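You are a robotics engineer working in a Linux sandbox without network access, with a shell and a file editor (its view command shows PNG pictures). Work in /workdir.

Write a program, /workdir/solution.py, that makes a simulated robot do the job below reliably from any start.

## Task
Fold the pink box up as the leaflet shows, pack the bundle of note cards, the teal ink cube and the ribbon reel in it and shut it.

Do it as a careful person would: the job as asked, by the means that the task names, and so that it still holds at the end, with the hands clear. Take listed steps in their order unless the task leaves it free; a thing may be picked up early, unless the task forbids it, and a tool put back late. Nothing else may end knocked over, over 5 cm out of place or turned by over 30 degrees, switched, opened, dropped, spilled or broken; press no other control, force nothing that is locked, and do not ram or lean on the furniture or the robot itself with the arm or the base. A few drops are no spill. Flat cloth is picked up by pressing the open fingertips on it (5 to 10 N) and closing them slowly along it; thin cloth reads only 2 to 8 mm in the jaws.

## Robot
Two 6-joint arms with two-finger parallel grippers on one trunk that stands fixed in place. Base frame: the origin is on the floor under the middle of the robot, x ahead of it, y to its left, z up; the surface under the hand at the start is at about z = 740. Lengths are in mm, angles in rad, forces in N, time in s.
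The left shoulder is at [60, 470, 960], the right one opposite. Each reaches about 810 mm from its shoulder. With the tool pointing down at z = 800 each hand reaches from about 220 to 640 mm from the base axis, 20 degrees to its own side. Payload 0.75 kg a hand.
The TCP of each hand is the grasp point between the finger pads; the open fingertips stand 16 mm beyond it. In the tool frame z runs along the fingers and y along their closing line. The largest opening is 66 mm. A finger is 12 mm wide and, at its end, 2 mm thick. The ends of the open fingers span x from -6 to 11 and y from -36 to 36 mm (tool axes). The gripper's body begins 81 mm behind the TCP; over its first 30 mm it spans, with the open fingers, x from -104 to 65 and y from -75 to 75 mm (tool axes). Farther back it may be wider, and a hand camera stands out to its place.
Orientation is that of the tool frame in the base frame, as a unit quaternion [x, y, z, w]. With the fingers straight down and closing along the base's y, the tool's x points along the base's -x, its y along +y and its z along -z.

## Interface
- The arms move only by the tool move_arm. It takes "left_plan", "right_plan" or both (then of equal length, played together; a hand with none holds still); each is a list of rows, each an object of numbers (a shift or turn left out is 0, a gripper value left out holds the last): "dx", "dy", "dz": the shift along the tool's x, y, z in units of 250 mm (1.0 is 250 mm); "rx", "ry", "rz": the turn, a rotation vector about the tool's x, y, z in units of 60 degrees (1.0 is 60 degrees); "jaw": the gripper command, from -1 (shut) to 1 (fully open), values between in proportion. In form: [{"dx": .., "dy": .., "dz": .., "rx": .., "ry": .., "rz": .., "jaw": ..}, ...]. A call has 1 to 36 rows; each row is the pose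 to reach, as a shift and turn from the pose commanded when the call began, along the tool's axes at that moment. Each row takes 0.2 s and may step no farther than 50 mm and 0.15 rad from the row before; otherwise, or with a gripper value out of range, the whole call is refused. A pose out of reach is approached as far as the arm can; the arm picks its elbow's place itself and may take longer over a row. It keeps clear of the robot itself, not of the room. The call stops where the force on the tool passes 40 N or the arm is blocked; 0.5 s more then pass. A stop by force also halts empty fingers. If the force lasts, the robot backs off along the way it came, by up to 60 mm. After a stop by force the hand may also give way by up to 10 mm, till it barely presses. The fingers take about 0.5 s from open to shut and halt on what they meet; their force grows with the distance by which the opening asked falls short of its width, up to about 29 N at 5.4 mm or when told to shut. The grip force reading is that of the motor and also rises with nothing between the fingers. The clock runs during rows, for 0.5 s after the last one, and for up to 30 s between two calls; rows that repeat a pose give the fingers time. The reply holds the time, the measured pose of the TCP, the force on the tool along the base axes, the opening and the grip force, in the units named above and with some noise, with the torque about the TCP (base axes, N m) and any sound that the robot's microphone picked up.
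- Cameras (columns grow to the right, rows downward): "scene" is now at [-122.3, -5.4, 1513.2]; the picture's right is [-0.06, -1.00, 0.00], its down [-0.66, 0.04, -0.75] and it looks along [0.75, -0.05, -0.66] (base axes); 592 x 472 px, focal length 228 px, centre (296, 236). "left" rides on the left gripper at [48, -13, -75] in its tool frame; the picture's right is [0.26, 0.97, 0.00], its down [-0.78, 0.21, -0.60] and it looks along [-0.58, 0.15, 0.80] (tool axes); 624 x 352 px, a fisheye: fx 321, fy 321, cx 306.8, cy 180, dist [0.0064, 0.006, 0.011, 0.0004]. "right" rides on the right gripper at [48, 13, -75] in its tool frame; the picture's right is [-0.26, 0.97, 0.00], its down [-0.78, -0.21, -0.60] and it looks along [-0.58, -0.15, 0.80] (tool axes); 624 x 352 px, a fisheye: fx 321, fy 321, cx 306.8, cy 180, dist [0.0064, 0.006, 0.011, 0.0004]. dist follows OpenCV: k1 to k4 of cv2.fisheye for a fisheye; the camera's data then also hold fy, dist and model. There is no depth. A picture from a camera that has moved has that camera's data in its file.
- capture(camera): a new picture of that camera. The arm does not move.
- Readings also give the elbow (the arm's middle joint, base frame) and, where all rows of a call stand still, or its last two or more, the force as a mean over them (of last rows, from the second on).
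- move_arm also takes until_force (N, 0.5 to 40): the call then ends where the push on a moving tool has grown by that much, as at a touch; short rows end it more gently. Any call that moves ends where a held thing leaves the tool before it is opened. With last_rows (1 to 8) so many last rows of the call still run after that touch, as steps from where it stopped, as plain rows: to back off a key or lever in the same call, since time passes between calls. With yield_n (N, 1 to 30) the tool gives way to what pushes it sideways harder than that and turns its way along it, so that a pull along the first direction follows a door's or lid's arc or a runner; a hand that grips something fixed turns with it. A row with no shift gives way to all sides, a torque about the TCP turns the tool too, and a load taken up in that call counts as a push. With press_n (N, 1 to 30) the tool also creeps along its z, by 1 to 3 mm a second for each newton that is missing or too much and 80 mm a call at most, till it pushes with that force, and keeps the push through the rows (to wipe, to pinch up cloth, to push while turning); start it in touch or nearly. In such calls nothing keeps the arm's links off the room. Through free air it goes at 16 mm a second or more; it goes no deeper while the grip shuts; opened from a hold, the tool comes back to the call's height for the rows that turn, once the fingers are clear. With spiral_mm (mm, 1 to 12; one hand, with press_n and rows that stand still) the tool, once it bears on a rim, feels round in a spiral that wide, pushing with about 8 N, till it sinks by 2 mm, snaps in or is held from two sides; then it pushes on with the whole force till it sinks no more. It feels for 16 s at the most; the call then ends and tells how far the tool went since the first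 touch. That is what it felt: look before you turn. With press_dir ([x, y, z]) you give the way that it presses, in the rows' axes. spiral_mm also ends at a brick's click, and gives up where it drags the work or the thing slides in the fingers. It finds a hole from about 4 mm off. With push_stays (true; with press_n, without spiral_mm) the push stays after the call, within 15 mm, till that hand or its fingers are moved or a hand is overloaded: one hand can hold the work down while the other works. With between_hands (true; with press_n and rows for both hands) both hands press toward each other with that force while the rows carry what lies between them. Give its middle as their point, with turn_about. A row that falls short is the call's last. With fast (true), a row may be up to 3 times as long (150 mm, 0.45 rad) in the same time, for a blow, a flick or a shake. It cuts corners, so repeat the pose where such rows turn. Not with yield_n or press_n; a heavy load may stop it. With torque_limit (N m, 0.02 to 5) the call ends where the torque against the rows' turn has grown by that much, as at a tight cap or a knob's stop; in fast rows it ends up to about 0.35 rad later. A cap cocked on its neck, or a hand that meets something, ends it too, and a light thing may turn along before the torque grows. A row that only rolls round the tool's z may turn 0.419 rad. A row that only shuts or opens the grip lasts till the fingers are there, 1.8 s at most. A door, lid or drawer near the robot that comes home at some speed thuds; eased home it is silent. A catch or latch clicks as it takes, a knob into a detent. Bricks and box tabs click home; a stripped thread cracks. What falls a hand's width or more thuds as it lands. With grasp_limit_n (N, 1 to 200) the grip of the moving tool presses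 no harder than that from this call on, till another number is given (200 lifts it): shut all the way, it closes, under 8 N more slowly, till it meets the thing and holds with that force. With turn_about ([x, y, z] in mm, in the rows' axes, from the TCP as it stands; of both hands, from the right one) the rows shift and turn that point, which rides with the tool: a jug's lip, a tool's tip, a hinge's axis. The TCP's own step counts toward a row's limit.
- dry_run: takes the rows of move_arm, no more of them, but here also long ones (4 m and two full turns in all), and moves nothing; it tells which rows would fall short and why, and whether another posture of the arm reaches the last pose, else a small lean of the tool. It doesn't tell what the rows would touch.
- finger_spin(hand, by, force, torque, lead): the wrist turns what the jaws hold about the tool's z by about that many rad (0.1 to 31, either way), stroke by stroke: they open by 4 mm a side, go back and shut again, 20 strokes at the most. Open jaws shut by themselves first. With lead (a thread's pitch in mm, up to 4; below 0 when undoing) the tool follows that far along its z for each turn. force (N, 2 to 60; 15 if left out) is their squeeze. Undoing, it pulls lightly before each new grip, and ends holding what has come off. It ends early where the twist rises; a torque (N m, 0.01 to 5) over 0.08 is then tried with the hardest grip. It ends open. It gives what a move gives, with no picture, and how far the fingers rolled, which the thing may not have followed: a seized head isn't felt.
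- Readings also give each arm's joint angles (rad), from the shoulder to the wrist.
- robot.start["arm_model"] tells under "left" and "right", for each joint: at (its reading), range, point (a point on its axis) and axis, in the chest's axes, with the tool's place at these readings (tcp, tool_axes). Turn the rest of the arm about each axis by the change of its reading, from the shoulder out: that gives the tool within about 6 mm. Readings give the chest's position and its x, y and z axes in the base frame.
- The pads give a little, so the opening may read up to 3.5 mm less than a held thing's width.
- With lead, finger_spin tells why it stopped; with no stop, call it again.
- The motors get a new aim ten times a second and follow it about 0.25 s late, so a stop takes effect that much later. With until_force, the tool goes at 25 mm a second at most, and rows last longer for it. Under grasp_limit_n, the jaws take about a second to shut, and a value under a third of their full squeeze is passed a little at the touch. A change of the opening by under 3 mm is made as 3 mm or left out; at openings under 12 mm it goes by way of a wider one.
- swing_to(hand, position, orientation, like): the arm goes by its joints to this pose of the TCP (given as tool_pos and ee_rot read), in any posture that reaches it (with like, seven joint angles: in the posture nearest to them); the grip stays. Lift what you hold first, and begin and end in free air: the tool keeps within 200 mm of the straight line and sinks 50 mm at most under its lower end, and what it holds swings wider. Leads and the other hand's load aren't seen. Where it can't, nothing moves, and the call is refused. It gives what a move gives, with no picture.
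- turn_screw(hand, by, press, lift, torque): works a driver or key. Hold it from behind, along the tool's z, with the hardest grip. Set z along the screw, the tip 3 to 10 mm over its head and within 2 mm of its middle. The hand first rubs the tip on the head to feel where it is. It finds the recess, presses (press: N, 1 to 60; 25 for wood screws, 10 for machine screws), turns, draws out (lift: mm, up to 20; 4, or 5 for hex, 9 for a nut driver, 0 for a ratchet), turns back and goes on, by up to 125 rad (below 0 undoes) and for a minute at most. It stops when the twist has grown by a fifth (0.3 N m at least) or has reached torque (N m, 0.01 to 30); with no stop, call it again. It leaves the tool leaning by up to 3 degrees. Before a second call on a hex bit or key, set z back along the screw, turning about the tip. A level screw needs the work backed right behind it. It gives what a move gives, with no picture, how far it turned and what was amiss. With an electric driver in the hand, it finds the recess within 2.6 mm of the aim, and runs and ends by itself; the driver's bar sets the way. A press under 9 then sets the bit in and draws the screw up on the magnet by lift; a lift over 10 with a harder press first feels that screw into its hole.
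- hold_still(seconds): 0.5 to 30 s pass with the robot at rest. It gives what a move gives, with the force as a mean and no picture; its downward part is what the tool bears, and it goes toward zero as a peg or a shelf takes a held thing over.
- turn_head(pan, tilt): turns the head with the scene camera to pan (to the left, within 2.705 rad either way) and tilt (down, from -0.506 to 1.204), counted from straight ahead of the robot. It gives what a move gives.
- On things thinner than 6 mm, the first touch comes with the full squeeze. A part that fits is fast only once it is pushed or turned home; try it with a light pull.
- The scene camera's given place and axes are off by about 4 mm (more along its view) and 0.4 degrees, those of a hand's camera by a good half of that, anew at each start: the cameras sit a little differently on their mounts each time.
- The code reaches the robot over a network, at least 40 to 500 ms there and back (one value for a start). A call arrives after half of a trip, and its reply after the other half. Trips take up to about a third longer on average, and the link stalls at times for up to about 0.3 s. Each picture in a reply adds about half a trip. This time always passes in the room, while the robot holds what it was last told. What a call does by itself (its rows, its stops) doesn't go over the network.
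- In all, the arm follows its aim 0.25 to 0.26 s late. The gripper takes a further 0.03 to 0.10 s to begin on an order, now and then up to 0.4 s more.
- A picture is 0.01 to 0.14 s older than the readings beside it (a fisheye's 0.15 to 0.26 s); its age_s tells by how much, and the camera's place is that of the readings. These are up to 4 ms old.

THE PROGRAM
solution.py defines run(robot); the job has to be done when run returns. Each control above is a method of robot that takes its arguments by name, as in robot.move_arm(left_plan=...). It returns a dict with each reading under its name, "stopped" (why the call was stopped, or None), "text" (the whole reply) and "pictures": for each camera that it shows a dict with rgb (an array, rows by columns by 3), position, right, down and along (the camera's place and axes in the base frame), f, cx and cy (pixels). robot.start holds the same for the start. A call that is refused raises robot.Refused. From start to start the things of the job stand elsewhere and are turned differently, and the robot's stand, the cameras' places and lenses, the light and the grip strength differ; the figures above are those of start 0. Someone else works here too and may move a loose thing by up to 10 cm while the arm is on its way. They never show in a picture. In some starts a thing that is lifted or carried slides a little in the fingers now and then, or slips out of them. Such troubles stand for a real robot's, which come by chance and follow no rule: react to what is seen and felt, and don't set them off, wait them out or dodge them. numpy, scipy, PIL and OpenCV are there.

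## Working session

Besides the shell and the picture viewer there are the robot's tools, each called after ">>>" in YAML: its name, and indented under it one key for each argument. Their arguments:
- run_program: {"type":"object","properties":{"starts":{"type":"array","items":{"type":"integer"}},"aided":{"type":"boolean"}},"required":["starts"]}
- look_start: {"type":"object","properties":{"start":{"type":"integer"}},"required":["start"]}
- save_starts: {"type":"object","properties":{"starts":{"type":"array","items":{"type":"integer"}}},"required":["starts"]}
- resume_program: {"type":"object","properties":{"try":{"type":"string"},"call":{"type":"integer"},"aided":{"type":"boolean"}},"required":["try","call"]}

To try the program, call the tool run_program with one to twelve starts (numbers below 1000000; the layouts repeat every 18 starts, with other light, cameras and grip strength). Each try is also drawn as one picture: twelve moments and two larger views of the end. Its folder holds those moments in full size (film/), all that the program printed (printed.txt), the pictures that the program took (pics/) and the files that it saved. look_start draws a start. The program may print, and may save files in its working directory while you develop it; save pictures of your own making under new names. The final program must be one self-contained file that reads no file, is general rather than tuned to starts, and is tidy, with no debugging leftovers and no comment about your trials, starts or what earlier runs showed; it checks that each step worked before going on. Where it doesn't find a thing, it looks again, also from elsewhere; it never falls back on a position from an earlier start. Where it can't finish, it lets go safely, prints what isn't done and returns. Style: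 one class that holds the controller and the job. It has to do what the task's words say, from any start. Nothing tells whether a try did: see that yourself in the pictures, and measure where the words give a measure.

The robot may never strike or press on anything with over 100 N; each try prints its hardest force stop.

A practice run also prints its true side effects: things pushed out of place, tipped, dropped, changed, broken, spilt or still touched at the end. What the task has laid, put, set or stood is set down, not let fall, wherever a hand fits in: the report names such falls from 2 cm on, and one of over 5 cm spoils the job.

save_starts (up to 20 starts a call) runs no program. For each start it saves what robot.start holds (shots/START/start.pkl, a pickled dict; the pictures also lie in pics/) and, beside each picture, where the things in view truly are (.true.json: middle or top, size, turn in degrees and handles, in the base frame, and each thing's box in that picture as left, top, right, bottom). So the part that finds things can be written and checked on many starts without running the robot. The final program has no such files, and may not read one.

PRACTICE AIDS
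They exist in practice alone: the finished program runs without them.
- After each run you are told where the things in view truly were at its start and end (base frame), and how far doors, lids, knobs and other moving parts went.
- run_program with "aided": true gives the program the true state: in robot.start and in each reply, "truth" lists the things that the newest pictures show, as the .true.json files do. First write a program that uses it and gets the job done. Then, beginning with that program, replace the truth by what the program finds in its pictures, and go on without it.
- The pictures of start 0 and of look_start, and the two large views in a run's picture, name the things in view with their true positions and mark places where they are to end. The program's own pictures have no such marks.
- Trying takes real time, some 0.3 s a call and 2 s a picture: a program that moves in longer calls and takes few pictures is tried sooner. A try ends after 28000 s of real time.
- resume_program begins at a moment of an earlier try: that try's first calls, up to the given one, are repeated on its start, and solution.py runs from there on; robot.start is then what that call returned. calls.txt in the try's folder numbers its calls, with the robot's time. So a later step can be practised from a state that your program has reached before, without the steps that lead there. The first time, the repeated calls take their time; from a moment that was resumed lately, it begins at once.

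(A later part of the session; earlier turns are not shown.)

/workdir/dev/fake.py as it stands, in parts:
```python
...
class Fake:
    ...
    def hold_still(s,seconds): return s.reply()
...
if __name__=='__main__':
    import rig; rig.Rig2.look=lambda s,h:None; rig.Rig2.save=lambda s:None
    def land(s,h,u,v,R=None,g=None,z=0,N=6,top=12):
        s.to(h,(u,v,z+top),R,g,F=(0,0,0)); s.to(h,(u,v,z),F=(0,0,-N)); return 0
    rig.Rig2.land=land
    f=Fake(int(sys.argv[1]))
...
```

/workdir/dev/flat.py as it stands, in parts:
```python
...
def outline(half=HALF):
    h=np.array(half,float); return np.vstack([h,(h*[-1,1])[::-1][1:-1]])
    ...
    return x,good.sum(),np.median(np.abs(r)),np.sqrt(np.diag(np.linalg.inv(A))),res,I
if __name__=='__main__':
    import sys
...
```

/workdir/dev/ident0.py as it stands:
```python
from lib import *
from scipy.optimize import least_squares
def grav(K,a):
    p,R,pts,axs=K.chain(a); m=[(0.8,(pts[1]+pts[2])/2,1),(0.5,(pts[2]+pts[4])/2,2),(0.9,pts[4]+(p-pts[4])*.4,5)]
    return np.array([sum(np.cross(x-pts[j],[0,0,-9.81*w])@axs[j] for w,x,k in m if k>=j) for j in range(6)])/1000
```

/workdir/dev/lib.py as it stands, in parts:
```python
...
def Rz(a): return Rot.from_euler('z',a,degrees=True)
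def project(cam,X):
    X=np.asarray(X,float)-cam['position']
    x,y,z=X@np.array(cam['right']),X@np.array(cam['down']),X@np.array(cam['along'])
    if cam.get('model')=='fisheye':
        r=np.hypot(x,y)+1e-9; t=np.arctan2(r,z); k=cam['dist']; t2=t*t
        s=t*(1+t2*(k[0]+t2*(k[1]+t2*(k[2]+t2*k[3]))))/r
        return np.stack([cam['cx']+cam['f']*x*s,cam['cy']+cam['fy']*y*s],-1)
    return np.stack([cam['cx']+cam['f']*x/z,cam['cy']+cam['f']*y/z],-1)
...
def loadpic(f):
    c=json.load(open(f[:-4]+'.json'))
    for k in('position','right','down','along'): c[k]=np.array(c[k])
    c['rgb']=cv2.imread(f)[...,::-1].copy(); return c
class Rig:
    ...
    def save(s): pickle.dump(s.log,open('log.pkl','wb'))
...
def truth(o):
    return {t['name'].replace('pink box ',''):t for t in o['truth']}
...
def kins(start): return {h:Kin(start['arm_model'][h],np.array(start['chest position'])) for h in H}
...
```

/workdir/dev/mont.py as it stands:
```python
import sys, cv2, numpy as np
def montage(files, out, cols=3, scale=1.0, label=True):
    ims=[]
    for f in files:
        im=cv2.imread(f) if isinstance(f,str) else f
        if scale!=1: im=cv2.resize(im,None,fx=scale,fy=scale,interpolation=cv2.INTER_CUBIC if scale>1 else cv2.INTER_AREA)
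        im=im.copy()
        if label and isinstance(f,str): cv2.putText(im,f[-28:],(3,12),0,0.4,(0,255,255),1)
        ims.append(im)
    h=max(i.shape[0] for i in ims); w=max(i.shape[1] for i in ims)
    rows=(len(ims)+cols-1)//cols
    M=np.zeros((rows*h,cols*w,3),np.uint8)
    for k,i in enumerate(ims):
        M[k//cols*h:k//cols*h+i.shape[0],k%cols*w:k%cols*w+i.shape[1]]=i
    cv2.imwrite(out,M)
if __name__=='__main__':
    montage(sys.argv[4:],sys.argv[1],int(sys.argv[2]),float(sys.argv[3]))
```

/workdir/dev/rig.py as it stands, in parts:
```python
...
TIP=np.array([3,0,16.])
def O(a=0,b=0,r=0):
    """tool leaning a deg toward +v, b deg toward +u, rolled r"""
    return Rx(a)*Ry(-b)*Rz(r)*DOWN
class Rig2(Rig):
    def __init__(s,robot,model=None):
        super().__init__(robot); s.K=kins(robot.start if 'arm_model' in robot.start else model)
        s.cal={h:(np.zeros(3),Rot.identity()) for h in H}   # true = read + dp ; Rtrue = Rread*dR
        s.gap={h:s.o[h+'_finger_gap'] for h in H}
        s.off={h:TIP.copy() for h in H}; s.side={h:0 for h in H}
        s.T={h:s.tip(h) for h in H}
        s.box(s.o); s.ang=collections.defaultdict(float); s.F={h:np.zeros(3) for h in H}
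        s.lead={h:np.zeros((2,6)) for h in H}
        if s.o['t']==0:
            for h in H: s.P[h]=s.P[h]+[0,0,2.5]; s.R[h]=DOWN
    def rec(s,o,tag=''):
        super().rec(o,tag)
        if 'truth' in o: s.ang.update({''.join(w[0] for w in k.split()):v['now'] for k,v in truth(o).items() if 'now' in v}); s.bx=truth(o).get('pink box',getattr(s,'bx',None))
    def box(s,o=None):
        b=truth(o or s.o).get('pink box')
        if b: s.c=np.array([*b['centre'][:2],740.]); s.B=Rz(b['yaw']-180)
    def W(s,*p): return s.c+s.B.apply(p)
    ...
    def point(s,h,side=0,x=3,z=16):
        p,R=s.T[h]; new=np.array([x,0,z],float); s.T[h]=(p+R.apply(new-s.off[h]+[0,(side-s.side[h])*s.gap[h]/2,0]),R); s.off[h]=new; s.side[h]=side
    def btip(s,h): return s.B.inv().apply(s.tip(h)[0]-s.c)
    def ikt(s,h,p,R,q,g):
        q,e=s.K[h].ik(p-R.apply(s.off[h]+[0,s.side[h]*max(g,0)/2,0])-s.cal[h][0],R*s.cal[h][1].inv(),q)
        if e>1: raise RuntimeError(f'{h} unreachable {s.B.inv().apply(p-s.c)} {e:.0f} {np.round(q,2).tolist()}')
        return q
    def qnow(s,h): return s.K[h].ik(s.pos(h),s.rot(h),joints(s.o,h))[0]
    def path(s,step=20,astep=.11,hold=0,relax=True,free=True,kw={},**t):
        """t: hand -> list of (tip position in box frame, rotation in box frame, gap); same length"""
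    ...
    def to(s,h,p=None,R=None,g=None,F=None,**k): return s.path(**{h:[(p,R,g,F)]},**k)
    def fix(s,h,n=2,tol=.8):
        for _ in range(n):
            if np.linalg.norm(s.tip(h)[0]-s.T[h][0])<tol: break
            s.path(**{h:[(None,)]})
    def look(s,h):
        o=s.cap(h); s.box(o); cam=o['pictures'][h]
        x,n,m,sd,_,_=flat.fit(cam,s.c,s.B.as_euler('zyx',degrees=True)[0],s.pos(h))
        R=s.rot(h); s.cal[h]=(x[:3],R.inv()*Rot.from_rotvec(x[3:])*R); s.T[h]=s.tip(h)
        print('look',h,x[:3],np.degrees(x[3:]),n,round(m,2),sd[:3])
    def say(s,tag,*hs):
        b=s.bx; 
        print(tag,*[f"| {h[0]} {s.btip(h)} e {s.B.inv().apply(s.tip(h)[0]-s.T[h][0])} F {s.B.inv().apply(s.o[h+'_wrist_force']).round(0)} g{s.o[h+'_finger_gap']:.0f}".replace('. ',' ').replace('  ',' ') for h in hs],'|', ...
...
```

View /workdir/dev/v/m.png

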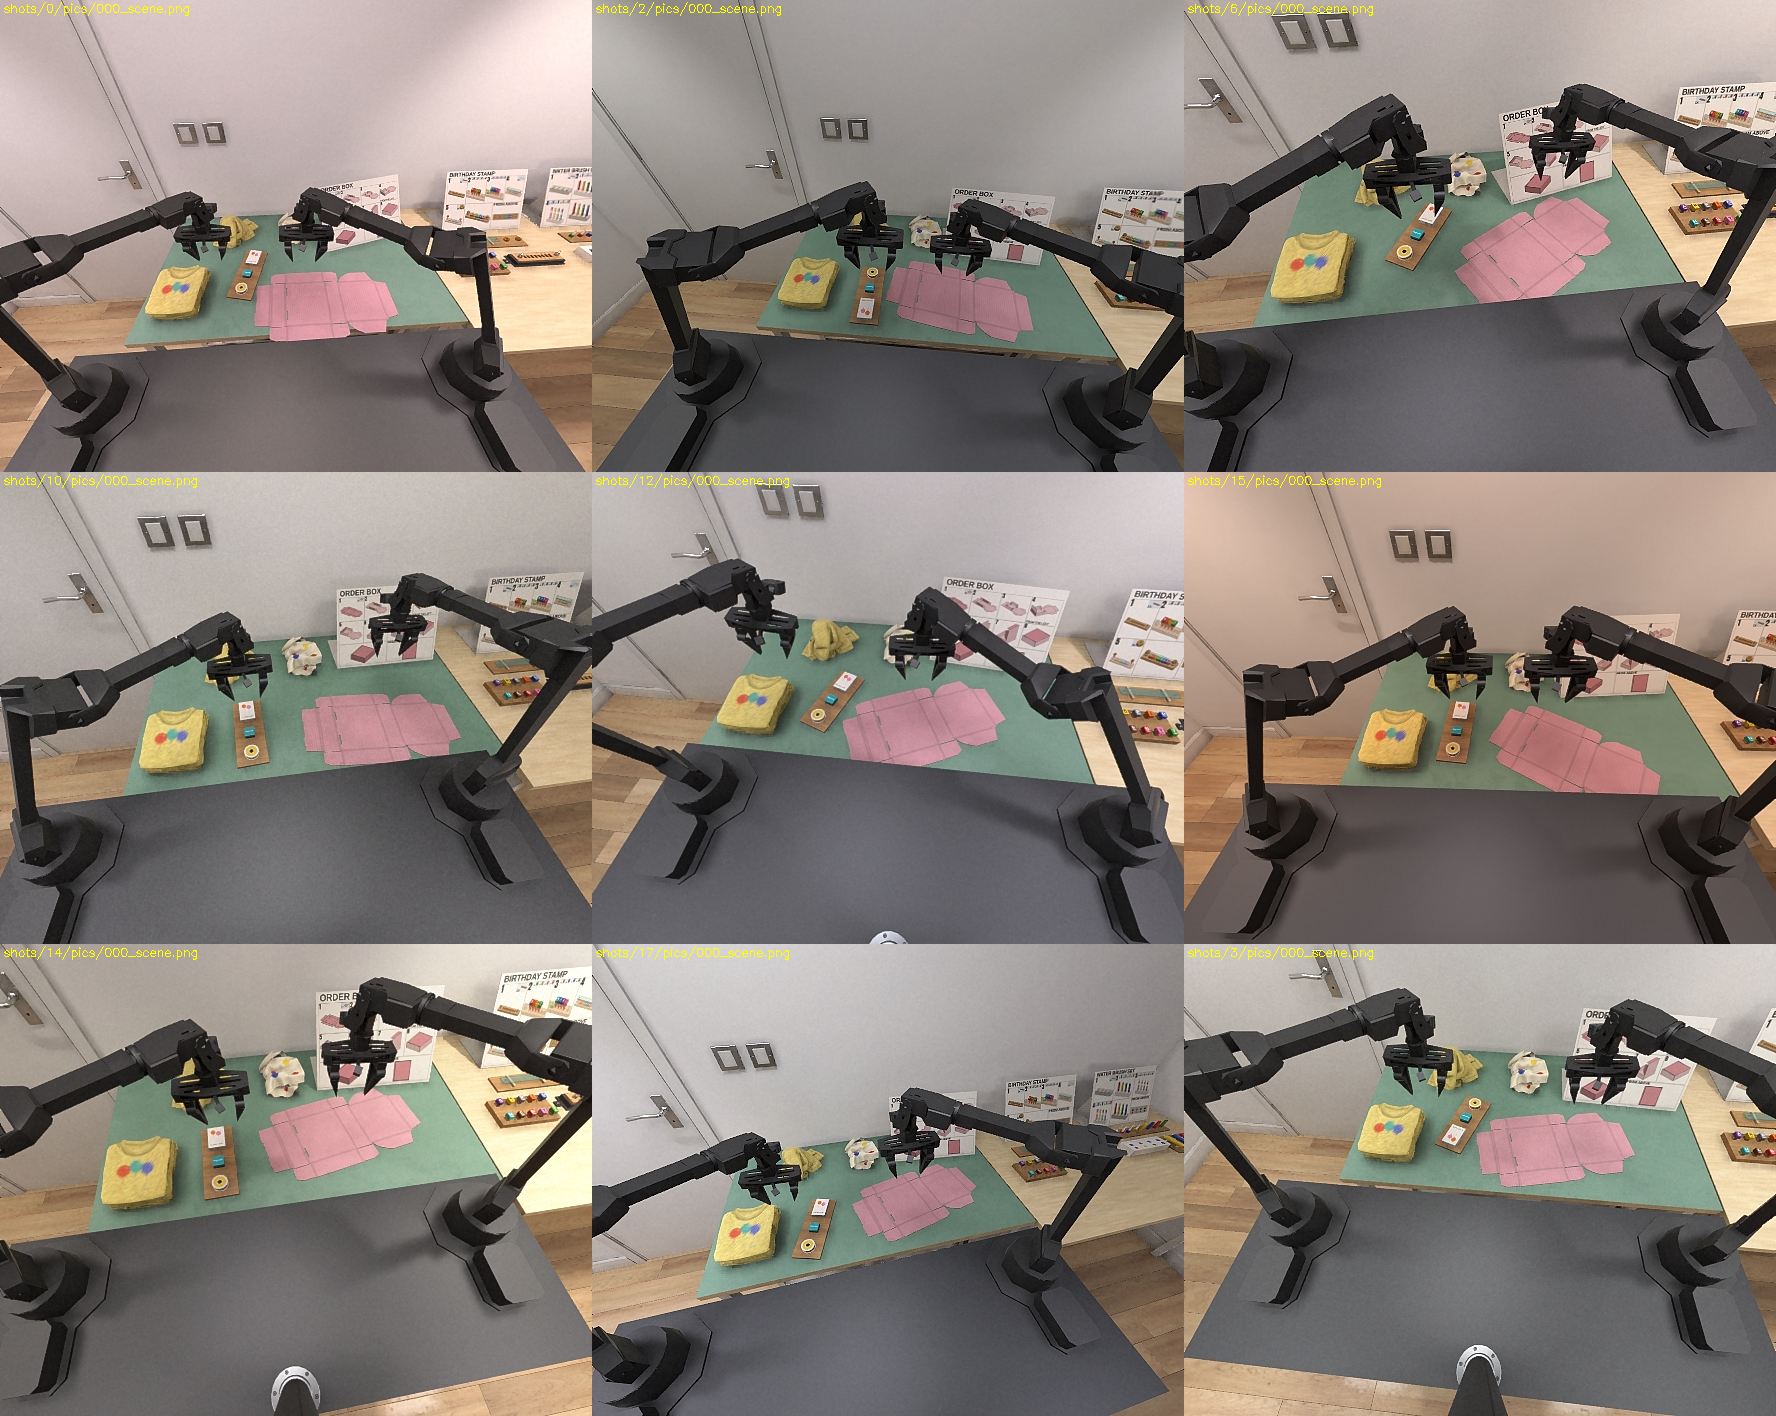

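```bash
cd /workdir; python3 - <<'E'
s=open('dev/rig.py').read()
i=s.index("    def land(")
s=s[:i]+'''    def land(s,h,u,v,R=None,g=None,z=0,N=5,top=12):
        """comes down on a surface of nominal height z and takes that as the height"""
        s.to(h,(u,v,z+top),R,g,F=(0,0,0)); s.fix(h,1,1.5)
        aim=z-2
        for _ in range(3):
            s.to(h,(u,v,aim),F=(0,0,-N),step=3,relax=False); p=s.btip(h)
            if p[2]>aim+.5: break
            aim=p[2]-2.5
        s.cal[h]=(s.cal[h][0]+[0,0,z-p[2]],s.cal[h][1]); s.T[h]=(s.W(u,v,z),s.T[h][1])
        return round(p[2]-z,1)
    def setoff(g,h,off):
        p,R=g.T[h]; old=g.off[h]+[0,g.side[h]*g.gap[h]/2,0]; g.off[h]=np.array(off,float); g.side[h]=0; g.T[h]=(p+R.apply(g.off[h]-old),R)
    def wait(s,t): s.rec(s.r.hold_still(seconds=t))
    KEEP='P R cal gap off side T c B ang F lead bx'.split()
    def mark(s,name):
        n=s.n0+len(s.log); d={k:getattr(s,k) for k in s.KEEP}; d['n0']=n; d['o']={k:v for k,v in s.o.items() if k!='pictures'}
        pickle.dump(d,open(f'mark_{name}.pkl','wb')); print('MARK',name,n)
    def load(s,f):
        for k,v in pickle.load(open(f,'rb')).items(): setattr(s,k,v)
    n0=0
'''
s=s.replace("s.K=kins(robot.start if 'arm_model' in robot.start else model)","s.K=kins(robot.start if 'arm_model' in robot.start else pickle.load(open('/workdir/shots/0/start.pkl','rb')))")
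s=s.replace("s.box(s.o); s.ang","s.c=np.zeros(3); s.B=Rot.identity(); s.box(s.o); s.ang")
s=s.replace("b=truth(o or s.o).get('pink box')","b=truth(o or s.o).get('pink box') or getattr(s,'bx',None)")
open('dev/rig.py','w').write(s)
s=open('dev/fake.py').read()
s=s.replace("rig.Rig2.land=land","rig.Rig2.land=land; rig.Rig2.mark=lambda s,n:None; rig.Rig2.box=lambda s,o=None: None if hasattr(s,'bx') else box0(s,o); rig.FAKE.append(1)").replace("import rig;","import rig; box0=rig.Rig2.box;")
open('dev/fake.py','w').write(s)
open('dev/rig.py','a').write("FAKE=[]\n")
E
cat > dev/job.py <<'E'
from rig import *
l,r=H; Z=(0,0,0)
def cs(a): return np.cos(np.radians(a)),np.sin(np.radians(a))
def lean(g,h,p,f,lo=0,m=1.14):
    """least lean from lo on at which f(lean) reaches p with room to spare"""
    for a in range(lo,56,2):
        try:
            q=g.ikt(h,g.W(*p),g.B*f(a),g.qnow(h),g.gap[h])
            if q[1]<m and q[2]>.3: return a
        except RuntimeError: pass
    raise RuntimeError(f'no lean {p}')
def hold(g,h,u,v,N=15,lo=25):
    sg=-1 if h==l else 1
    g.setoff(h,TIP)
    f=lambda a:O(sg*a,sg*a*.0+(.3*a if h==l else .5*a),-75 if h==l else 60)
    a=lean(g,h,(u,v,-20),f,lo,1.19)
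    g.to(h,(u,v,80),f(a),0,Z)
    dz=g.land(h,u,v,z=3); g.to(h,F=(0,0,-N),relax=False); g.say(f'hold a={a} dz={dz}',h)
def release(g,h,z=90):
    p=g.btip(h); g.path(**{h:[(p,None,None,Z),((p[0],p[1],z),)]})
def drag(g,x,y,th):
    pts={l:(0,150,3),r:(0,-200,3)}
    g.path(left=[((0,150,110),O(-25,8,-75),0)],right=[((0,-200,130),O(0,0,-90),0)])
    for h in H: g.look(h)
    for h in H: g.land(h,*pts[h][:2],z=3)
    c=np.array([x,y,740.]); B=Rz(th)
    for k in range(2):
        t={}
        for h in H:
            p=g.B.inv().apply(c+B.apply(pts[h])-g.c); d=p-pts[h] ; d/=np.linalg.norm(d)+2
            if k: p=p+(np.array(pts[h])-g.btip(h))*[-1,-1,0]
            t[h]=[(None,None,None,(0,0,-7)),(p,None,None,3*d+[0,0,-7])]
        g.path(**t,step=8,relax=False); g.box(); g.say('drag')
        if FAKE: g.c,g.B=c,B; break
        if np.linalg.norm(g.c-c)<6: break
    g.path(**{h:[(g.btip(h),None,None,Z),(g.btip(h)+[0,0,110],)] for h in H}); g.box(); g.say('dragged')
def outer(R,d): return 1 if R.apply([0,1,0])@np.array(d)>0 else -1
def side(g,sg,V=-45):
    k='ls' if sg>0 else 'rs'
    out=outer(O(0,0,-90),(sg,0,0)); g.setoff(r,(3,out*33,16))
    g.to(r,(sg*110,V,120),O(0,0,-90),66,Z); g.look(r)
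    for t in range(3):
        g.box(); g.setoff(r,(3,out*33,16))
        g.to(r,(sg*153,V,30),O(0,-sg*8,-90),66,F=Z)
        dz=g.land(r,sg*153,V,N=3)
        g.setoff(r,(3,out*25,16))
        g.to(r,g=0,F=(0,0,-4),hold=5,relax=False,kw=dict(grasp_limit_n=4)); g.say(f'push {dz}',r)
        pts=[((sg*(91.5+53.5*cs(a)[0]),V,53.5*cs(a)[1]),O(0,sg*(-8+a*.5),-90),None,(-sg*6,0,0)) for a in range(6,37,6)]
        g.path(right=pts,step=4,relax=False,hold=10); g.say('lift',r)
        ok=g.o['right_finger_gap']>25
        g.to(r,g=66,F=Z,hold=2,kw=dict(grasp_limit_n=200))
        g.setoff(r,(3,out*33,16)); g.say('off')
        if ok or FAKE: break
    g.box()
    pts=[((sg*156,V,40),O(0,-sg*8,-90)),((sg*154,V,3),),((sg*146,V,3),)]
    for a in list(range(20,131,10))+[136]:
        c,s=cs(a)
        if a<90: pts.append(((sg*(91.5+53.5*c+1.5*s),V,max(3,53.5*s-12)),O(0,-sg*8,-90),None,(-sg*3,0,0)))
        else: pts.append(((sg*(91.5+41*c+1.5*s),V,1.5+41*s-1.5*c),None,None,(-sg*3.5*s,0,3.5*c)))
    g.path(right=pts,step=8,relax=False); g.say('over',r); g.wait(6); g.say('held',r)
    g.path(right=[((sg*70,V,50),None,None,Z),((sg*100,V,62),),((sg*110,V,90),O(0,0,-90))]); g.say('side')
def ear(g,sg,sv):
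    g.box(); inn=-outer(O(0,0,-90),(sg,0,0)); g.setoff(r,TIP)
    a=lean(g,r,(sg*118,sv*128,25),lambda a:O(a,0,-90)); R=O(a,0,-90)
    g.path(right=[((sg*118,sv*128,90),R,0,Z)]); g.point(r,side=inn)
    z=28; P=lambda u,v:(sg*u,sv*v,z)
    pts=[(P(118,128),)]
    for b in range(0,91,15):
        c,s=cs(b); pts.append((P(95+50*-s+10*c,78+50*c+12*s),None,66*np.clip((b-30)/60,0,1),(-sg*c,-sv*s,0)))
    pts+=[(P(40,68),None,66),(P(44,50),None,62),(P(52,36),None,52),(P(64,28),None,36,Z)]
    for p in pts:
        g.path(right=[p],step=10,relax=False); print('   ',g.btip(r).round(),g.o['right_finger_gap'],[round(g.ang[k]) for k in (('ls','lfe','lbe') if sg>0 else ('rs','rfe','rbe'))])
    g.wait(5)
    g.path(right=[(P(42,28),None,66),((sg*42,sv*28,90),)]); g.say(f'ear {a}')
E
cat > solution.py <<'E'
import sys; sys.path.insert(0,'/workdir/dev')
from job import *
def run(robot):
    g=Rig2(robot)
    try: job(g)
    finally: g.save()
def job(g):
    drag(g,400,-160,0); g.mark('drag')
    g.look(l); hold(g,l,0,55)
    side(g,1); side(g,-1); g.mark('sides')
    ear(g,1,-1); ear(g,-1,-1)
    release(g,l); hold(g,l,0,180)
    ear(g,1,1); ear(g,-1,1); g.mark('ears')
E
python3 dev/fake.py 5
```

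```text
fake done 96 calls 167 s
```

>>> run_program:
  starts: [5]
  aided: true

```text
start 5: the program ran to its end; ended at 280 s after 134 calls; force stops 0; side effects: order box inner is still touched; picture: runs/035_start5/film.png
truly, at the start (base frame, mm): pink box middle [409.0, -114.0, 741.0], turned -176.0 degrees; bundle of note cards middle [460.0, 163.0, 757.0], turned -86.0 degrees; pink box inside top [409.0, -116.0, 743.0], turned -176.0 degrees; teal ink cube middle [369.0, 157.0, 757.0], turned -86.0 degrees; ribbon reel middle [293.0, 151.0, 757.0], turned -86.0 degrees; order board middle [383.0, 158.0, 744.0], turned -86.0 degrees; folded yellow t-shirt middle [381.0, 411.0, 792.0], turned -90.0 degrees; pink box inner wall middle [398.0, 53.0, 741.0], turned to -0.0 degrees (shut 90.0, open 0.0); folded yellow t-shirt middle [387.0, 405.0, 771.0], turned -89.0 degrees; pink box wall top middle [400.0, 23.0, 741.0], turned to -0.0 degrees (shut 90.0, open 0.0); pink box right side middle [291.0, -122.0, 741.0], turned to 0.0 degrees (shut 90.0, open 0.0); pink box right front ear middle [284.0, -15.0, 741.0], turned to -0.0 degrees (shut 90.0, open 0.0); folded yellow t-shirt middle [390.0, 409.0, 750.0], turned -91.0 degrees; pink box front wall middle [402.0, -6.0, 741.0], turned to -0.0 degrees (shut 90.0, open 0.0); pink box right back ear middle [298.0, -230.0, 741.0], turned to 0.0 degrees (shut 90.0, open 0.0); pink box left front ear middle [520.0, 1.0, 741.0], turned to -0.0 degrees (shut 90.0, open 0.0)
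truly, at the end (base frame, mm): pink box middle [386.0, -155.0, 742.0], turned 170.0 degrees; bundle of note cards middle [460.0, 163.0, 757.0], turned -86.0 degrees; pink box inside top [386.0, -157.0, 743.0], turned 170.0 degrees; teal ink cube middle [369.0, 157.0, 757.0], turned -86.0 degrees; ribbon reel middle [293.0, 151.0, 757.0], turned -86.0 degrees; pink box inner wall middle [415.0, 10.0, 741.0], turned to -0.0 degrees (shut 90.0, open 0.0); pink box wall top middle [410.0, -19.0, 742.0], turned to -0.0 degrees (shut 90.0, open 0.0); pink box front wall middle [405.0, -48.0, 742.0], turned to -0.0 degrees (shut 90.0, open 0.0); order board middle [383.0, 158.0, 744.0], turned -86.0 degrees; pink box right side middle [270.0, -135.0, 742.0], turned to 0.1 degrees (shut 90.0, open 0.0); pink box right front ear middle [288.0, -29.0, 742.0], turned to 0.0 degrees (shut 90.0, open 0.0); pink box left front ear middle [521.0, -69.0, 742.0], turned to 0.0 degrees (shut 90.0, open 0.0); pink box right back ear middle [252.0, -241.0, 742.0], turned to -0.0 degrees (shut 90.0, open 0.0); pink box back wall middle [368.0, -262.0, 742.0], turned to 0.0 degrees (shut 90.0, open 0.0); pink box left side middle [503.0, -175.0, 742.0], turned to 0.1 degrees (shut 90.0, open 0.0); pink box left back ear middle [484.0, -281.0, 742.0], turned to 0.0 degrees (shut 90.0, open 0.0)
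truly, parts that move: pink box inner wall turns from 90 (shut) to 0 (open) degrees: -0 at the start, -0 to 0.1 on the way, -0 at the end; pink box wall top turns from 90 (shut) to 0 (open) degrees: -0 at the start, -0.1 to -0 on the way, -0 at the end; pink box right side turns from 90 (shut) to 0 (open) degrees: 0 at the start, 0 to 0.2 on the way, 0.1 at the end; pink box right front ear turns from 90 (shut) to 0 (open) degrees: -0 at the start, -0 to -0 on the way, 0 at the end; pink box front wall turns from 90 (shut) to 0 (open) degrees: -0 at the start, -0 to 0.1 on the way, -0 at the end; pink box right back ear turns from 90 (shut) to 0 (open) degrees: 0 at the start, 0 to 0 on the way, -0 at the end; pink box left front ear turns from 90 (shut) to 0 (open) degrees: -0 at the start, -0 to -0 on the way, 0 at the end; pink box lid turns from 90 (shut) to 0 (open) degrees: 0 at the start, 0 to 0 on the way, -0 at the end
 right hand out of reach, approached as far as the arm can: row 6 (row 6: the arm would meet the robot's body; short by 3.0 mm and 0.0 rad)
push 0.3 | r [-145.9 -47.3  -0.3] e [-0.9 -2.3 -1.4] F [ 0 1 -1.] g38 | 382 -156 741 -9  
lift | r [-126  -46.2  30.8] e [ 8.8 -1.2 -0.6] F [-6 -8 2.] g0 | 382 -156 741 -9  
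off | 382 -156 741 -9  
over | r [-61.4 -47.5 29.8] e [ 1.6 -2.5 -1.2] F [-6 -8 3.] g66 | 382 -156 741 -9  
held | r [-60.1 -46.2 30.2] e [ 2.9 -1.2 -0.8] F [-4 -5 4.] g66 | 382 -156 741 -9  
side | 382 -156 741 -9  
MARK sides 68
    [ 118. -129.   27.] 0.0 [0, 0, 0]
    [ 103. -128.   26.] 0.0 [0, 0, 0]
    [  90. -129.   27.] 0.0 [0, 0, 0]
    [  78. -127.   27.] 0.0 [0, 0, 0]
    [  66. -121.   29.] 16.7 [0, 0, 0]
    [  56. -113.   28.] 33.7 [0, 0, 0]
    [  50. -102.   28.] 49.6 [0, 0, 0]
    [ 45. -89.  28.] 66.0 [0, 0, 0]
    [ 40. -67.  27.] 66.0 [0, 0, 0]
    [ 44. -49.  28.] 61.9 [0, 0, 0]
    [ 52. -34.  29.] 52.0 [0, 0, 0]
    [ 65. -29.  28.] 35.4 [0, 0, 0]
ear 0 | 383 -156 741 -9  
    [-119. -128.   27.] 0.0 [0, 0, 0]
    [-105. -128.   28.] 0.0 [0, 0, 0]
    [ -91. -128.   28.] 0.0 [0, 0, 0]
    [ -78. -125.   29.] 0.0 [0, 0, 0]
    [ -65. -121.   30.] 17.0 [0, 0, 0]
    [ -56. -111.   29.] 33.0 [0, 0, 0]
    [ -48. -101.   28.] 49.6 [0, 0, 0]
    [-45. -89.  29.] 65.6 [0, 0, 0]
    [-40. -67.  29.] 65.6 [0, 0, 0]
    [-44. -49.  28.] 61.5 [0, 0, 0]
    [-53. -35.  28.] 51.7 [0, 0, 0]
    [-64. -28.  28.] 35.7 [0, 0, 0]
ear 0 | 383 -156 741 -9  
hold a=25 dz=1.2 | l [ -0 181  2.7] e [-0  1 -0.3] F [-2 -0 10.] g0 | 384 -158 742 -10  
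    [118. 127.  26.] 0.0 [0, 0, 0]
    [104. 127.  26.] 0.0 [0, 0, 0]
    [ 91. 129.  25.] 0.0 [0, 0, 0]
    [ 78. 126.  25.] 0.0 [0, 0, 0]
    [ 66. 122.  25.] 16.0 [0, 0, 0]
    [ 58. 112.  24.] 33.0 [0, 0, 0]
    [ 50. 100.  24.] 50.0 [0, 0, 0]
    [47. 88. 26.] 66.0 [0, 0, 0]
    [41. 66. 25.] 66.0 [0, 0, 0]
    [44. 49. 27.] 61.9 [0, 0, 0]
    [51. 35. 27.] 52.4 [0, 0, 0]
    [63. 28. 27.] 35.4 [0, 0, 0]
ear 10 | 384 -158 742 -10  
    [-118.  127.   26.] 0.0 [0, 0, 0]
    [-103.  128.   27.] 0.0 [0, 0, 0]
    [-95. 130.  28.] 0.0 [0, 0, 0]
    [-91. 130.  28.] 0.0 [0, 0, 0]
    [-82. 127.  28.] 16.0 [0, 0, 0]
    [-55. 112.  27.] 32.6 [0, 0, 0]
    [-48. 100.  27.] 49.6 [0, 0, 0]
    [-46.  89.  27.] 66.0 [0, 0, 0]
    [-39.  67.  26.] 66.0 [0, 0, 0]
    [-43.  49.  27.] 61.9 [0, 0, 0]
    [-51.  35.  27.] 52.0 [0, 0, 0]
    [-64.  28.  28.] 36.0 [0, 0, 0]
ear 0 | 386 -155 742 -10  
MARK ears 134
```

```bash
cd /workdir; head -40 runs/035_start5/printed.txt | cut -c1-200; python3 dev/mont.py dev/v/m.png 2 1 $(ls runs/035_start5/pics/*png | tail -5)
```

```text
look left [-2.3 -5.4 -4.6] [ 2.1 -3.9 -2. ] 80 0.04 [0.8 0.5 0.4]
look right [ 0.7 -7.  -4.8] [ 0.5  2.6 -3. ] 64 0.15 [2.4 1.7 0.3]
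drag | 404 -157 742 1  
dragged | 404 -158 742 1  
MARK drag 12
look left [-1.5 -6.8 -4.4] [ 2.  -3.9 -1.8] 98 0.07 [0.8 0.4 0.4]
hold a=25 dz=1.9 | l [-0.5 56.9 3 ] e [-0.5 1.9 0 ] F [ 3 -6 7.] g0 | 404 -156 741 1  
look right [-1.3 -8.4 -3.7] [ 0.3  2.1 -3.3] 139 0.05 [0.8 0.7 0.6]
push -5.2 | r [148.7 -51.5 -0 ] e [ 3.7 -6.5 -1.2] F [-2 -4 -0.] g22 | 398 -155 741 -1  ls=1
lift | r [127.9 -40.8 28.2] e [-6.9 4.2 -3.2] F [15 9 -6.] g0 | 394 -156 741 -3  
off | 394 -156 741 -3  
push -0.0 | r [149.8 -50.3 -0.8] e [ 4.7 -5.3 -1.9] F [-1 -4 3.] g29 | 391 -156 741 -4  
lift | r [126.7 -41.2 29 ] e [-8.1 3.8 -2.5] F [ 9 8 -6.] g0 | 387 -156 741 -6  
off | 387 -156 741 -6  
push 0.1 | r [149.7 -45.5  1.5] e [ 4.6 -0.5 0.4] F [4 3 1.] g38 | 387 -156 741 -6  
lift | r [127.6 -41.2 27.7] e [-7.1 3.8 -3.7] F [ 8 6 -6.] g0 | 382 -156 741 -9  
off | 382 -156 741 -9  
over | r [ 58.5 -45.1 27.6] e [-4.5 -0.1 -3.5] F [12 10 -6.] g66 | 382 -156 741 -9  
held | r [ 57.8 -45.1 28.4] e [-5.2 -0.1 -2.6] F [ 7 7 -5.] g66 | 382 -156 741 -9  
side | 382 -156 741 -9  
look right [-1.8 -9.9 -2.8] [-0.1  1.9 -2.9] 123 0.07 [1.1 0.7 0.7]
  !! right hand out of reach, approached as far as the arm can: row 1 (row 1: the arm would meet the robot's body; short by 4.0 mm and 0.0 rad)
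  !! right hand out of reach, approached as far as the arm can: row 2 (row 2: the arm would meet the robot's body; short by 5.0 mm and 0.0 rad)
push 14.1 | r [-146.5 -45.3  0.1] e [-1.4 -0.3 -1 ] F [-3 -5 3.] g38 | 382 -156 741 -9  
lift | r [-126.9 -45.2  31.8] e [ 7.9 -0.2 0.4] F [-6 -9 3.] g0 | 382 -156 741 -9  
off | 382 -156 741 -9  
  !! right hand out of reach, approached as far as the arm can: row 5 (row 5: the arm would meet the robot's body; short by 4.0 mm and 0.0 rad)
  !! right hand out of reach, approached as far as the arm can: row 3 (row 3: the arm would meet the robot's body; short by 3.0 mm and 0.0 rad)
push 0.1 | r [-146.4 -47   0.3] e [0 0 0.] F [1 2 4.] g51 | 382 -156 741 -9  
lift | r [-126.8 -45.8  32.5] e [ 8 -0.8 1 ] F [-5 -7 2.] g0 | 382 -156 741 -9  
off | 382 -156 741 -9  
  !! right hand out of reach, approached as far as the arm can: row 6 (row 6: the arm would meet the robot's body; short by 3.0 mm and 0.0 rad)
push 0.3 | r [-145.9 -47.3  -0.3] e [-0.9 -2.3 -1.4] F [ 0 1 -1.] g38 | 382 -156 741 -9  
lift | r [-126  -46.2  30.8] e [ 8.8 -1.2 -0.6] F [-6 -8 2.] g0 | 382 -156 741 -9  
off | 382 -156 741 -9  
over | r [-61.4 -47.5 29.8] e [ 1.6 -2.5 -1.2] F [-6 -8 3.] g66 | 382 -156 741 -9  
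held | r [-60.1 -46.2 30.2] e [ 2.9 -1.2 -0.8] F [-4 -5 4.] g66 | 382 -156 741 -9  
side | 382 -156 741 -9  
MARK sides 68
    [ 118. -129.   27.] 0.0 [0, 0, 0]
```

View /workdir/dev/v/m.png

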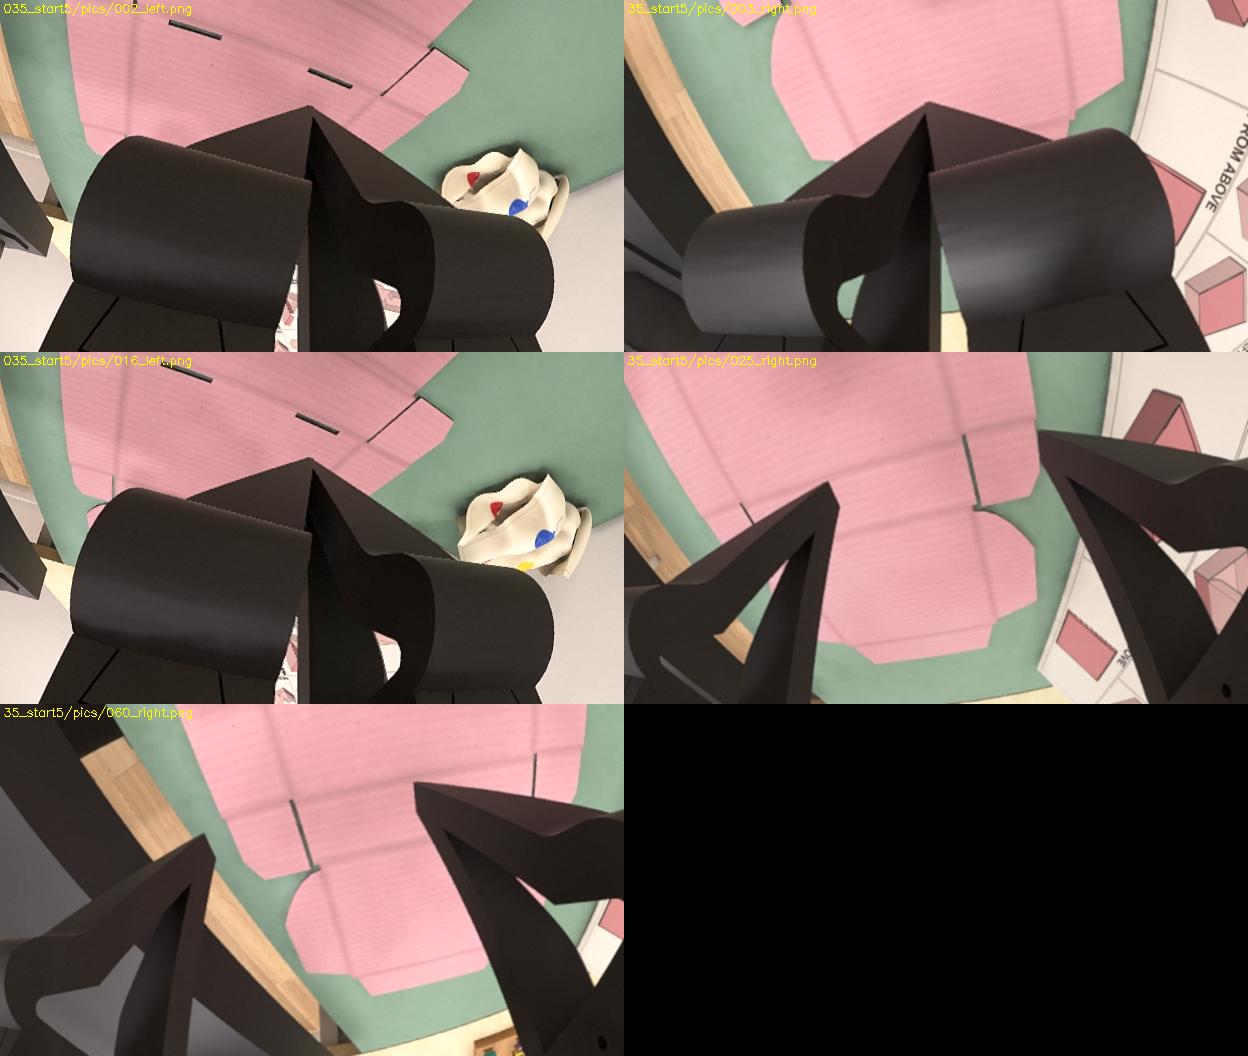

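```bash
cd /workdir; cat > solution.py <<'E'
import sys; sys.path.insert(0,'/workdir/dev')
from job import *
def run(robot):
    g=Rig2(robot)
    try: job(g)
    finally: g.save()
def trial(g,sg,V,mode,roll=-90,b=8,a=0,yaw=0,lim=5,slope=1,N=3):
    R=O(a,-sg*b,roll+yaw); out=outer(R,(sg,0,0)); g.box(); g.setoff(r,(3,out*33,16))
    g.to(r,(sg*153,V,20),R,66,F=Z); dz=g.land(r,sg*153,V,N=N,top=8); c0=g.c.copy()
    if mode=='A':
        g.to(r,(sg*143,V,0),F=(-sg*7,0,-N),step=3,relax=False); e=g.btip(r); m1=np.array(g.bx['centre'])-c0
        g.to(r,(sg*(143-9*slope),V,9),F=(-sg*6,0,0),step=2,relax=False)
    else:
        g.setoff(r,(3,out*25,16))
        g.to(r,g=0,F=(0,0,-N-1),hold=5,relax=False,kw=dict(grasp_limit_n=lim))
        g.to(r,F=(-sg*lim*1.5,0,-N-1),hold=2,relax=False); e=g.btip(r); m1=np.array(g.bx['centre'])-c0
        g.to(r,(sg*(145-9*slope),V,9),F=(-sg*lim*1.5,0,0),step=2,relax=False)
    print(mode,roll,b,a,yaw,lim,slope,'dz',dz,e,m1[:2],'->',g.btip(r),(np.array(g.bx['centre'])-c0)[:2],g.o['right_finger_gap'],g.o['left_wrist_force'][2],'ANG',g.ang['ls' if sg>0 else 'rs'])
    g.to(r,g=66,F=Z,hold=1,kw=dict(grasp_limit_n=200))
def job(g):
    drag(g,385,-160,0)
    g.look(l)
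    g.to(r,(110,0,120),O(0,0,-90),66,Z); g.look(r)
    for k in [dict(mode='A'),dict(mode='B',slope=0),dict(mode='B',slope=.5),dict(mode='A',slope=.5),dict(mode='A',b=15),dict(mode='A',b=3),dict(mode='A',a=12,yaw=12),dict(mode='A',a=12,yaw=-12),dict(mode='B',slope=0,lim=8),dict(mode='B',slope=0,lim=3)]:
        g.box(); hold(g,l,-30,20,N=17)
        trial(g,1,-10,**k)
        g.box(); p=g.btip(l); d=g.B.inv().apply([385,-160,740]-g.c)*[1,0,0]
        g.to(r,(150,-10,60)); g.to(l,p+d,F=(4,0,-9),step=5); release(g,l,30)
E
python3 dev/fake.py 5; sed -i "s/; g.say(f'hold a={a} dz={dz}',h)//; s/g.to(h,(u,v,80),f(a),0,Z)/g.to(h,(u,v,min(80,g.btip(h)[2])),f(a),0,Z)/" dev/job.py
```

```text
fake done 142 calls 244 s
```

>>> run_program:
  starts: [5]
  aided: true

```text
start 5: the program ran to its end; ended at 268 s after 164 calls; force stops 0; side effects: none; picture: runs/036_start5/film.png
truly, at the start (base frame, mm): pink box middle [409.0, -114.0, 741.0], turned -176.0 degrees; bundle of note cards middle [460.0, 163.0, 757.0], turned -86.0 degrees; pink box inside top [409.0, -116.0, 743.0], turned -176.0 degrees; teal ink cube middle [369.0, 157.0, 757.0], turned -86.0 degrees; ribbon reel middle [293.0, 151.0, 757.0], turned -86.0 degrees; order board middle [383.0, 158.0, 744.0], turned -86.0 degrees; folded yellow t-shirt middle [381.0, 411.0, 792.0], turned -90.0 degrees; pink box inner wall middle [398.0, 53.0, 741.0], turned to -0.0 degrees (shut 90.0, open 0.0); folded yellow t-shirt middle [387.0, 405.0, 771.0], turned -89.0 degrees; pink box wall top middle [400.0, 23.0, 741.0], turned to -0.0 degrees (shut 90.0, open 0.0); pink box right side middle [291.0, -122.0, 741.0], turned to 0.0 degrees (shut 90.0, open 0.0); pink box right front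 ear middle [284.0, -15.0, 741.0], turned to -0.0 degrees (shut 90.0, open 0.0); folded yellow t-shirt middle [390.0, 409.0, 750.0], turned -91.0 degrees; pink box front wall middle [402.0, -6.0, 741.0], turned to -0.0 degrees (shut 90.0, open 0.0); pink box right back ear middle [298.0, -230.0, 741.0], turned to 0.0 degrees (shut 90.0, open 0.0); pink box left front ear middle [520.0, 1.0, 741.0], turned to -0.0 degrees (shut 90.0, open 0.0)
truly, at the end (base frame, mm): pink box middle [388.0, -161.0, 741.0], turned 169.0 degrees; bundle of note cards middle [460.0, 163.0, 757.0], turned -86.0 degrees; pink box inside top [388.0, -163.0, 743.0], turned 169.0 degrees; teal ink cube middle [369.0, 157.0, 757.0], turned -86.0 degrees; ribbon reel middle [293.0, 151.0, 757.0], turned -86.0 degrees; pink box left side middle [504.0, -185.0, 742.0], turned to 0.2 degrees (shut 90.0, open 0.0); pink box front wall middle [410.0, -55.0, 742.0], turned to 0.2 degrees (shut 90.0, open 0.0); pink box right side middle [272.0, -138.0, 742.0], turned to 0.3 degrees (shut 90.0, open 0.0); pink box wall top middle [416.0, -26.0, 742.0], turned to -0.1 degrees (shut 90.0, open 0.0); pink box right front ear middle [294.0, -33.0, 742.0], turned to 0.2 degrees (shut 90.0, open 0.0); pink box left back ear middle [482.0, -290.0, 742.0], turned to 0.2 degrees (shut 90.0, open 0.0); pink box left front ear middle [525.0, -79.0, 742.0], turned to 0.3 degrees (shut 90.0, open 0.0); pink box back wall middle [367.0, -267.0, 741.0], turned to 0.0 degrees (shut 90.0, open 0.0); pink box inner wall middle [421.0, 3.0, 742.0], turned to 0.0 degrees (shut 90.0, open 0.0); pink box right back ear middle [251.0, -243.0, 742.0], turned to 0.2 degrees (shut 90.0, open 0.0); pink box left lid wing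 middle [451.0, -393.0, 742.0], turned to 0.1 degrees (shut 90.0, open 0.0)
truly, parts that move: pink box inner wall turns from 90 (shut) to 0 (open) degrees: -0 at the start, -0 to 0.1 on the way, 0 at the end; pink box wall top turns from 90 (shut) to 0 (open) degrees: -0 at the start, -0.1 to -0 on the way, -0.1 at the end; pink box right side turns from 90 (shut) to 0 (open) degrees: 0 at the start, 0 to 0.3 on the way, 0.3 at the end; pink box right front ear turns from 90 (shut) to 0 (open) degrees: -0 at the start, -0 to 0.3 on the way, 0.2 at the end; pink box front wall turns from 90 (shut) to 0 (open) degrees: -0 at the start, -0 to 0.3 on the way, 0.2 at the end; pink box right back ear turns from 90 (shut) to 0 (open) degrees: 0 at the start, 0 to 0.2 on the way, 0.2 at the end; pink box left front ear turns from 90 (shut) to 0 (open) degrees: -0 at the start, -0 to 0.3 on the way, 0.3 at the end; pink box lid turns from 90 (shut) to 0 (open) degrees: 0 at the start, 0 to 0 on the way, -0 at the end
look left [-2.3 -5.6 -4.5] [ 2.1 -3.9 -2. ] 81 0.04 [0.8 0.5 0.4]
look right [ 0.7 -7.2 -4.8] [ 0.6  2.6 -3. ] 64 0.12 [2.4 1.7 0.3]
drag | 390 -157 742 2  
dragged | 390 -159 742 2  
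look left [-2.4 -7.  -3.8] [ 1.8 -3.9 -1.4] 93 0.08 [0.8 0.5 0.4]
look right [-1.9 -8.7 -3.3] [ 0.1  2.2 -2.8] 151 0.06 [0.6 0.8 0.7]
A -90 8 0 0 5 1 dz -5.2 [141.2  -8.7   0.2] [-1.  1.] -> [136.4 -12.    9.3] [-4.  0.] 66.0 10.7 ANG 9.7
B -90 8 0 0 5 0 dz 0.1 [148.  -11.8   1.2] [-5.  0.] -> [144.6 -13.4   6.4] [-8. -1.] 28.2 11.5 ANG 7.6
B -90 8 0 0 5 0.5 dz 0.1 [145.5 -16.1  -0.8] [-6. -1.] -> [144.8 -16.2   8.8] [-6. -1.] 29.6 17.5 ANG 10.4
A -90 8 0 0 5 0.5 dz -0.2 [141.8  -8.5   0.2] [0. 0.] -> [138.4 -12.3   8.7] [-3. -1.] 66.0 17.3 ANG 8.9
A -90 15 0 0 5 1 dz -0.6 [142.7  -8.8   0.6] [0. 0.] -> [137.6 -12.6  10.1] [-4. -1.] 66.0 12.2 ANG 10.3
A -90 3 0 0 5 1 dz 0.8 [142.5  -8.9   0.4] [0. 0.] -> [138.5 -13.3   9.7] [-3. -1.] 66.0 18.4 ANG 10.2
A -90 8 12 12 5 1 dz 1.0 [142.5  -8.8   0.3] [-1.  1.] -> [124.5  -5.1   3.9] [-2.  1.] 66.0 10.3 ANG -0.0
A -90 8 12 -12 5 1 dz 0.0 [143.   -9.8   0.5] [-1.  1.] -> [140.  -12.1  10.4] [-3.  1.] 66.0 19.1 ANG 11.2
B -90 8 0 0 8 0 dz -1.3 [146.9 -13.4  -0.4] [-5. -1.] -> [145.7 -14.2   6.8] [-6. -2.] 31.3 20.4 ANG 7.7
B -90 8 0 0 3 0 dz 0.2 [146.3 -11.2   0.7] [0. 0.] -> [137.9  -2.9   9.2] [0. 0.] 32.3 15.9 ANG 0.2
```

```bash
cd /workdir/dev; cat > top.py <<'E'
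from lib import *
import flat,mont
def top(cam,s=3.,x0=800,x1=150,y0=400,y1=-750,z=740):
    X,Y=np.meshgrid(np.arange(x0,x1,-s),np.arange(y0,y1,-s),indexing='ij')
    uv=project(cam,np.stack([X,Y,0*X+z],-1)).astype(np.float32)
    return cv2.remap(cam['rgb'][...,::-1],uv[...,0],uv[...,1],cv2.INTER_LINEAR),lambda p:np.int32(np.c_[(y0-p[:,1])/s,(x0-p[:,0])/s]*16)
if __name__=='__main__':
    ims=[]
    for n in range(18):
        im,f=top(loadpic(f'../shots/{n}/pics/000_scene.png'),2.6); im=im.copy()
        cv2.polylines(im,[f(flat.outline()+[395,-160])],True,(255,0,0),1,cv2.LINE_AA,4)
        for x in (250,600): cv2.line(im,*map(tuple,f(np.array([[x,400],[x,-750]]))),(0,255,255),1,cv2.LINE_AA,4)
        cv2.putText(im,str(n),(3,15),0,.6,(0,0,255),2); ims.append(im)
    mont.montage(ims,'v/a.png',4)
E
python3 top.py
```

```text
(no output)
```

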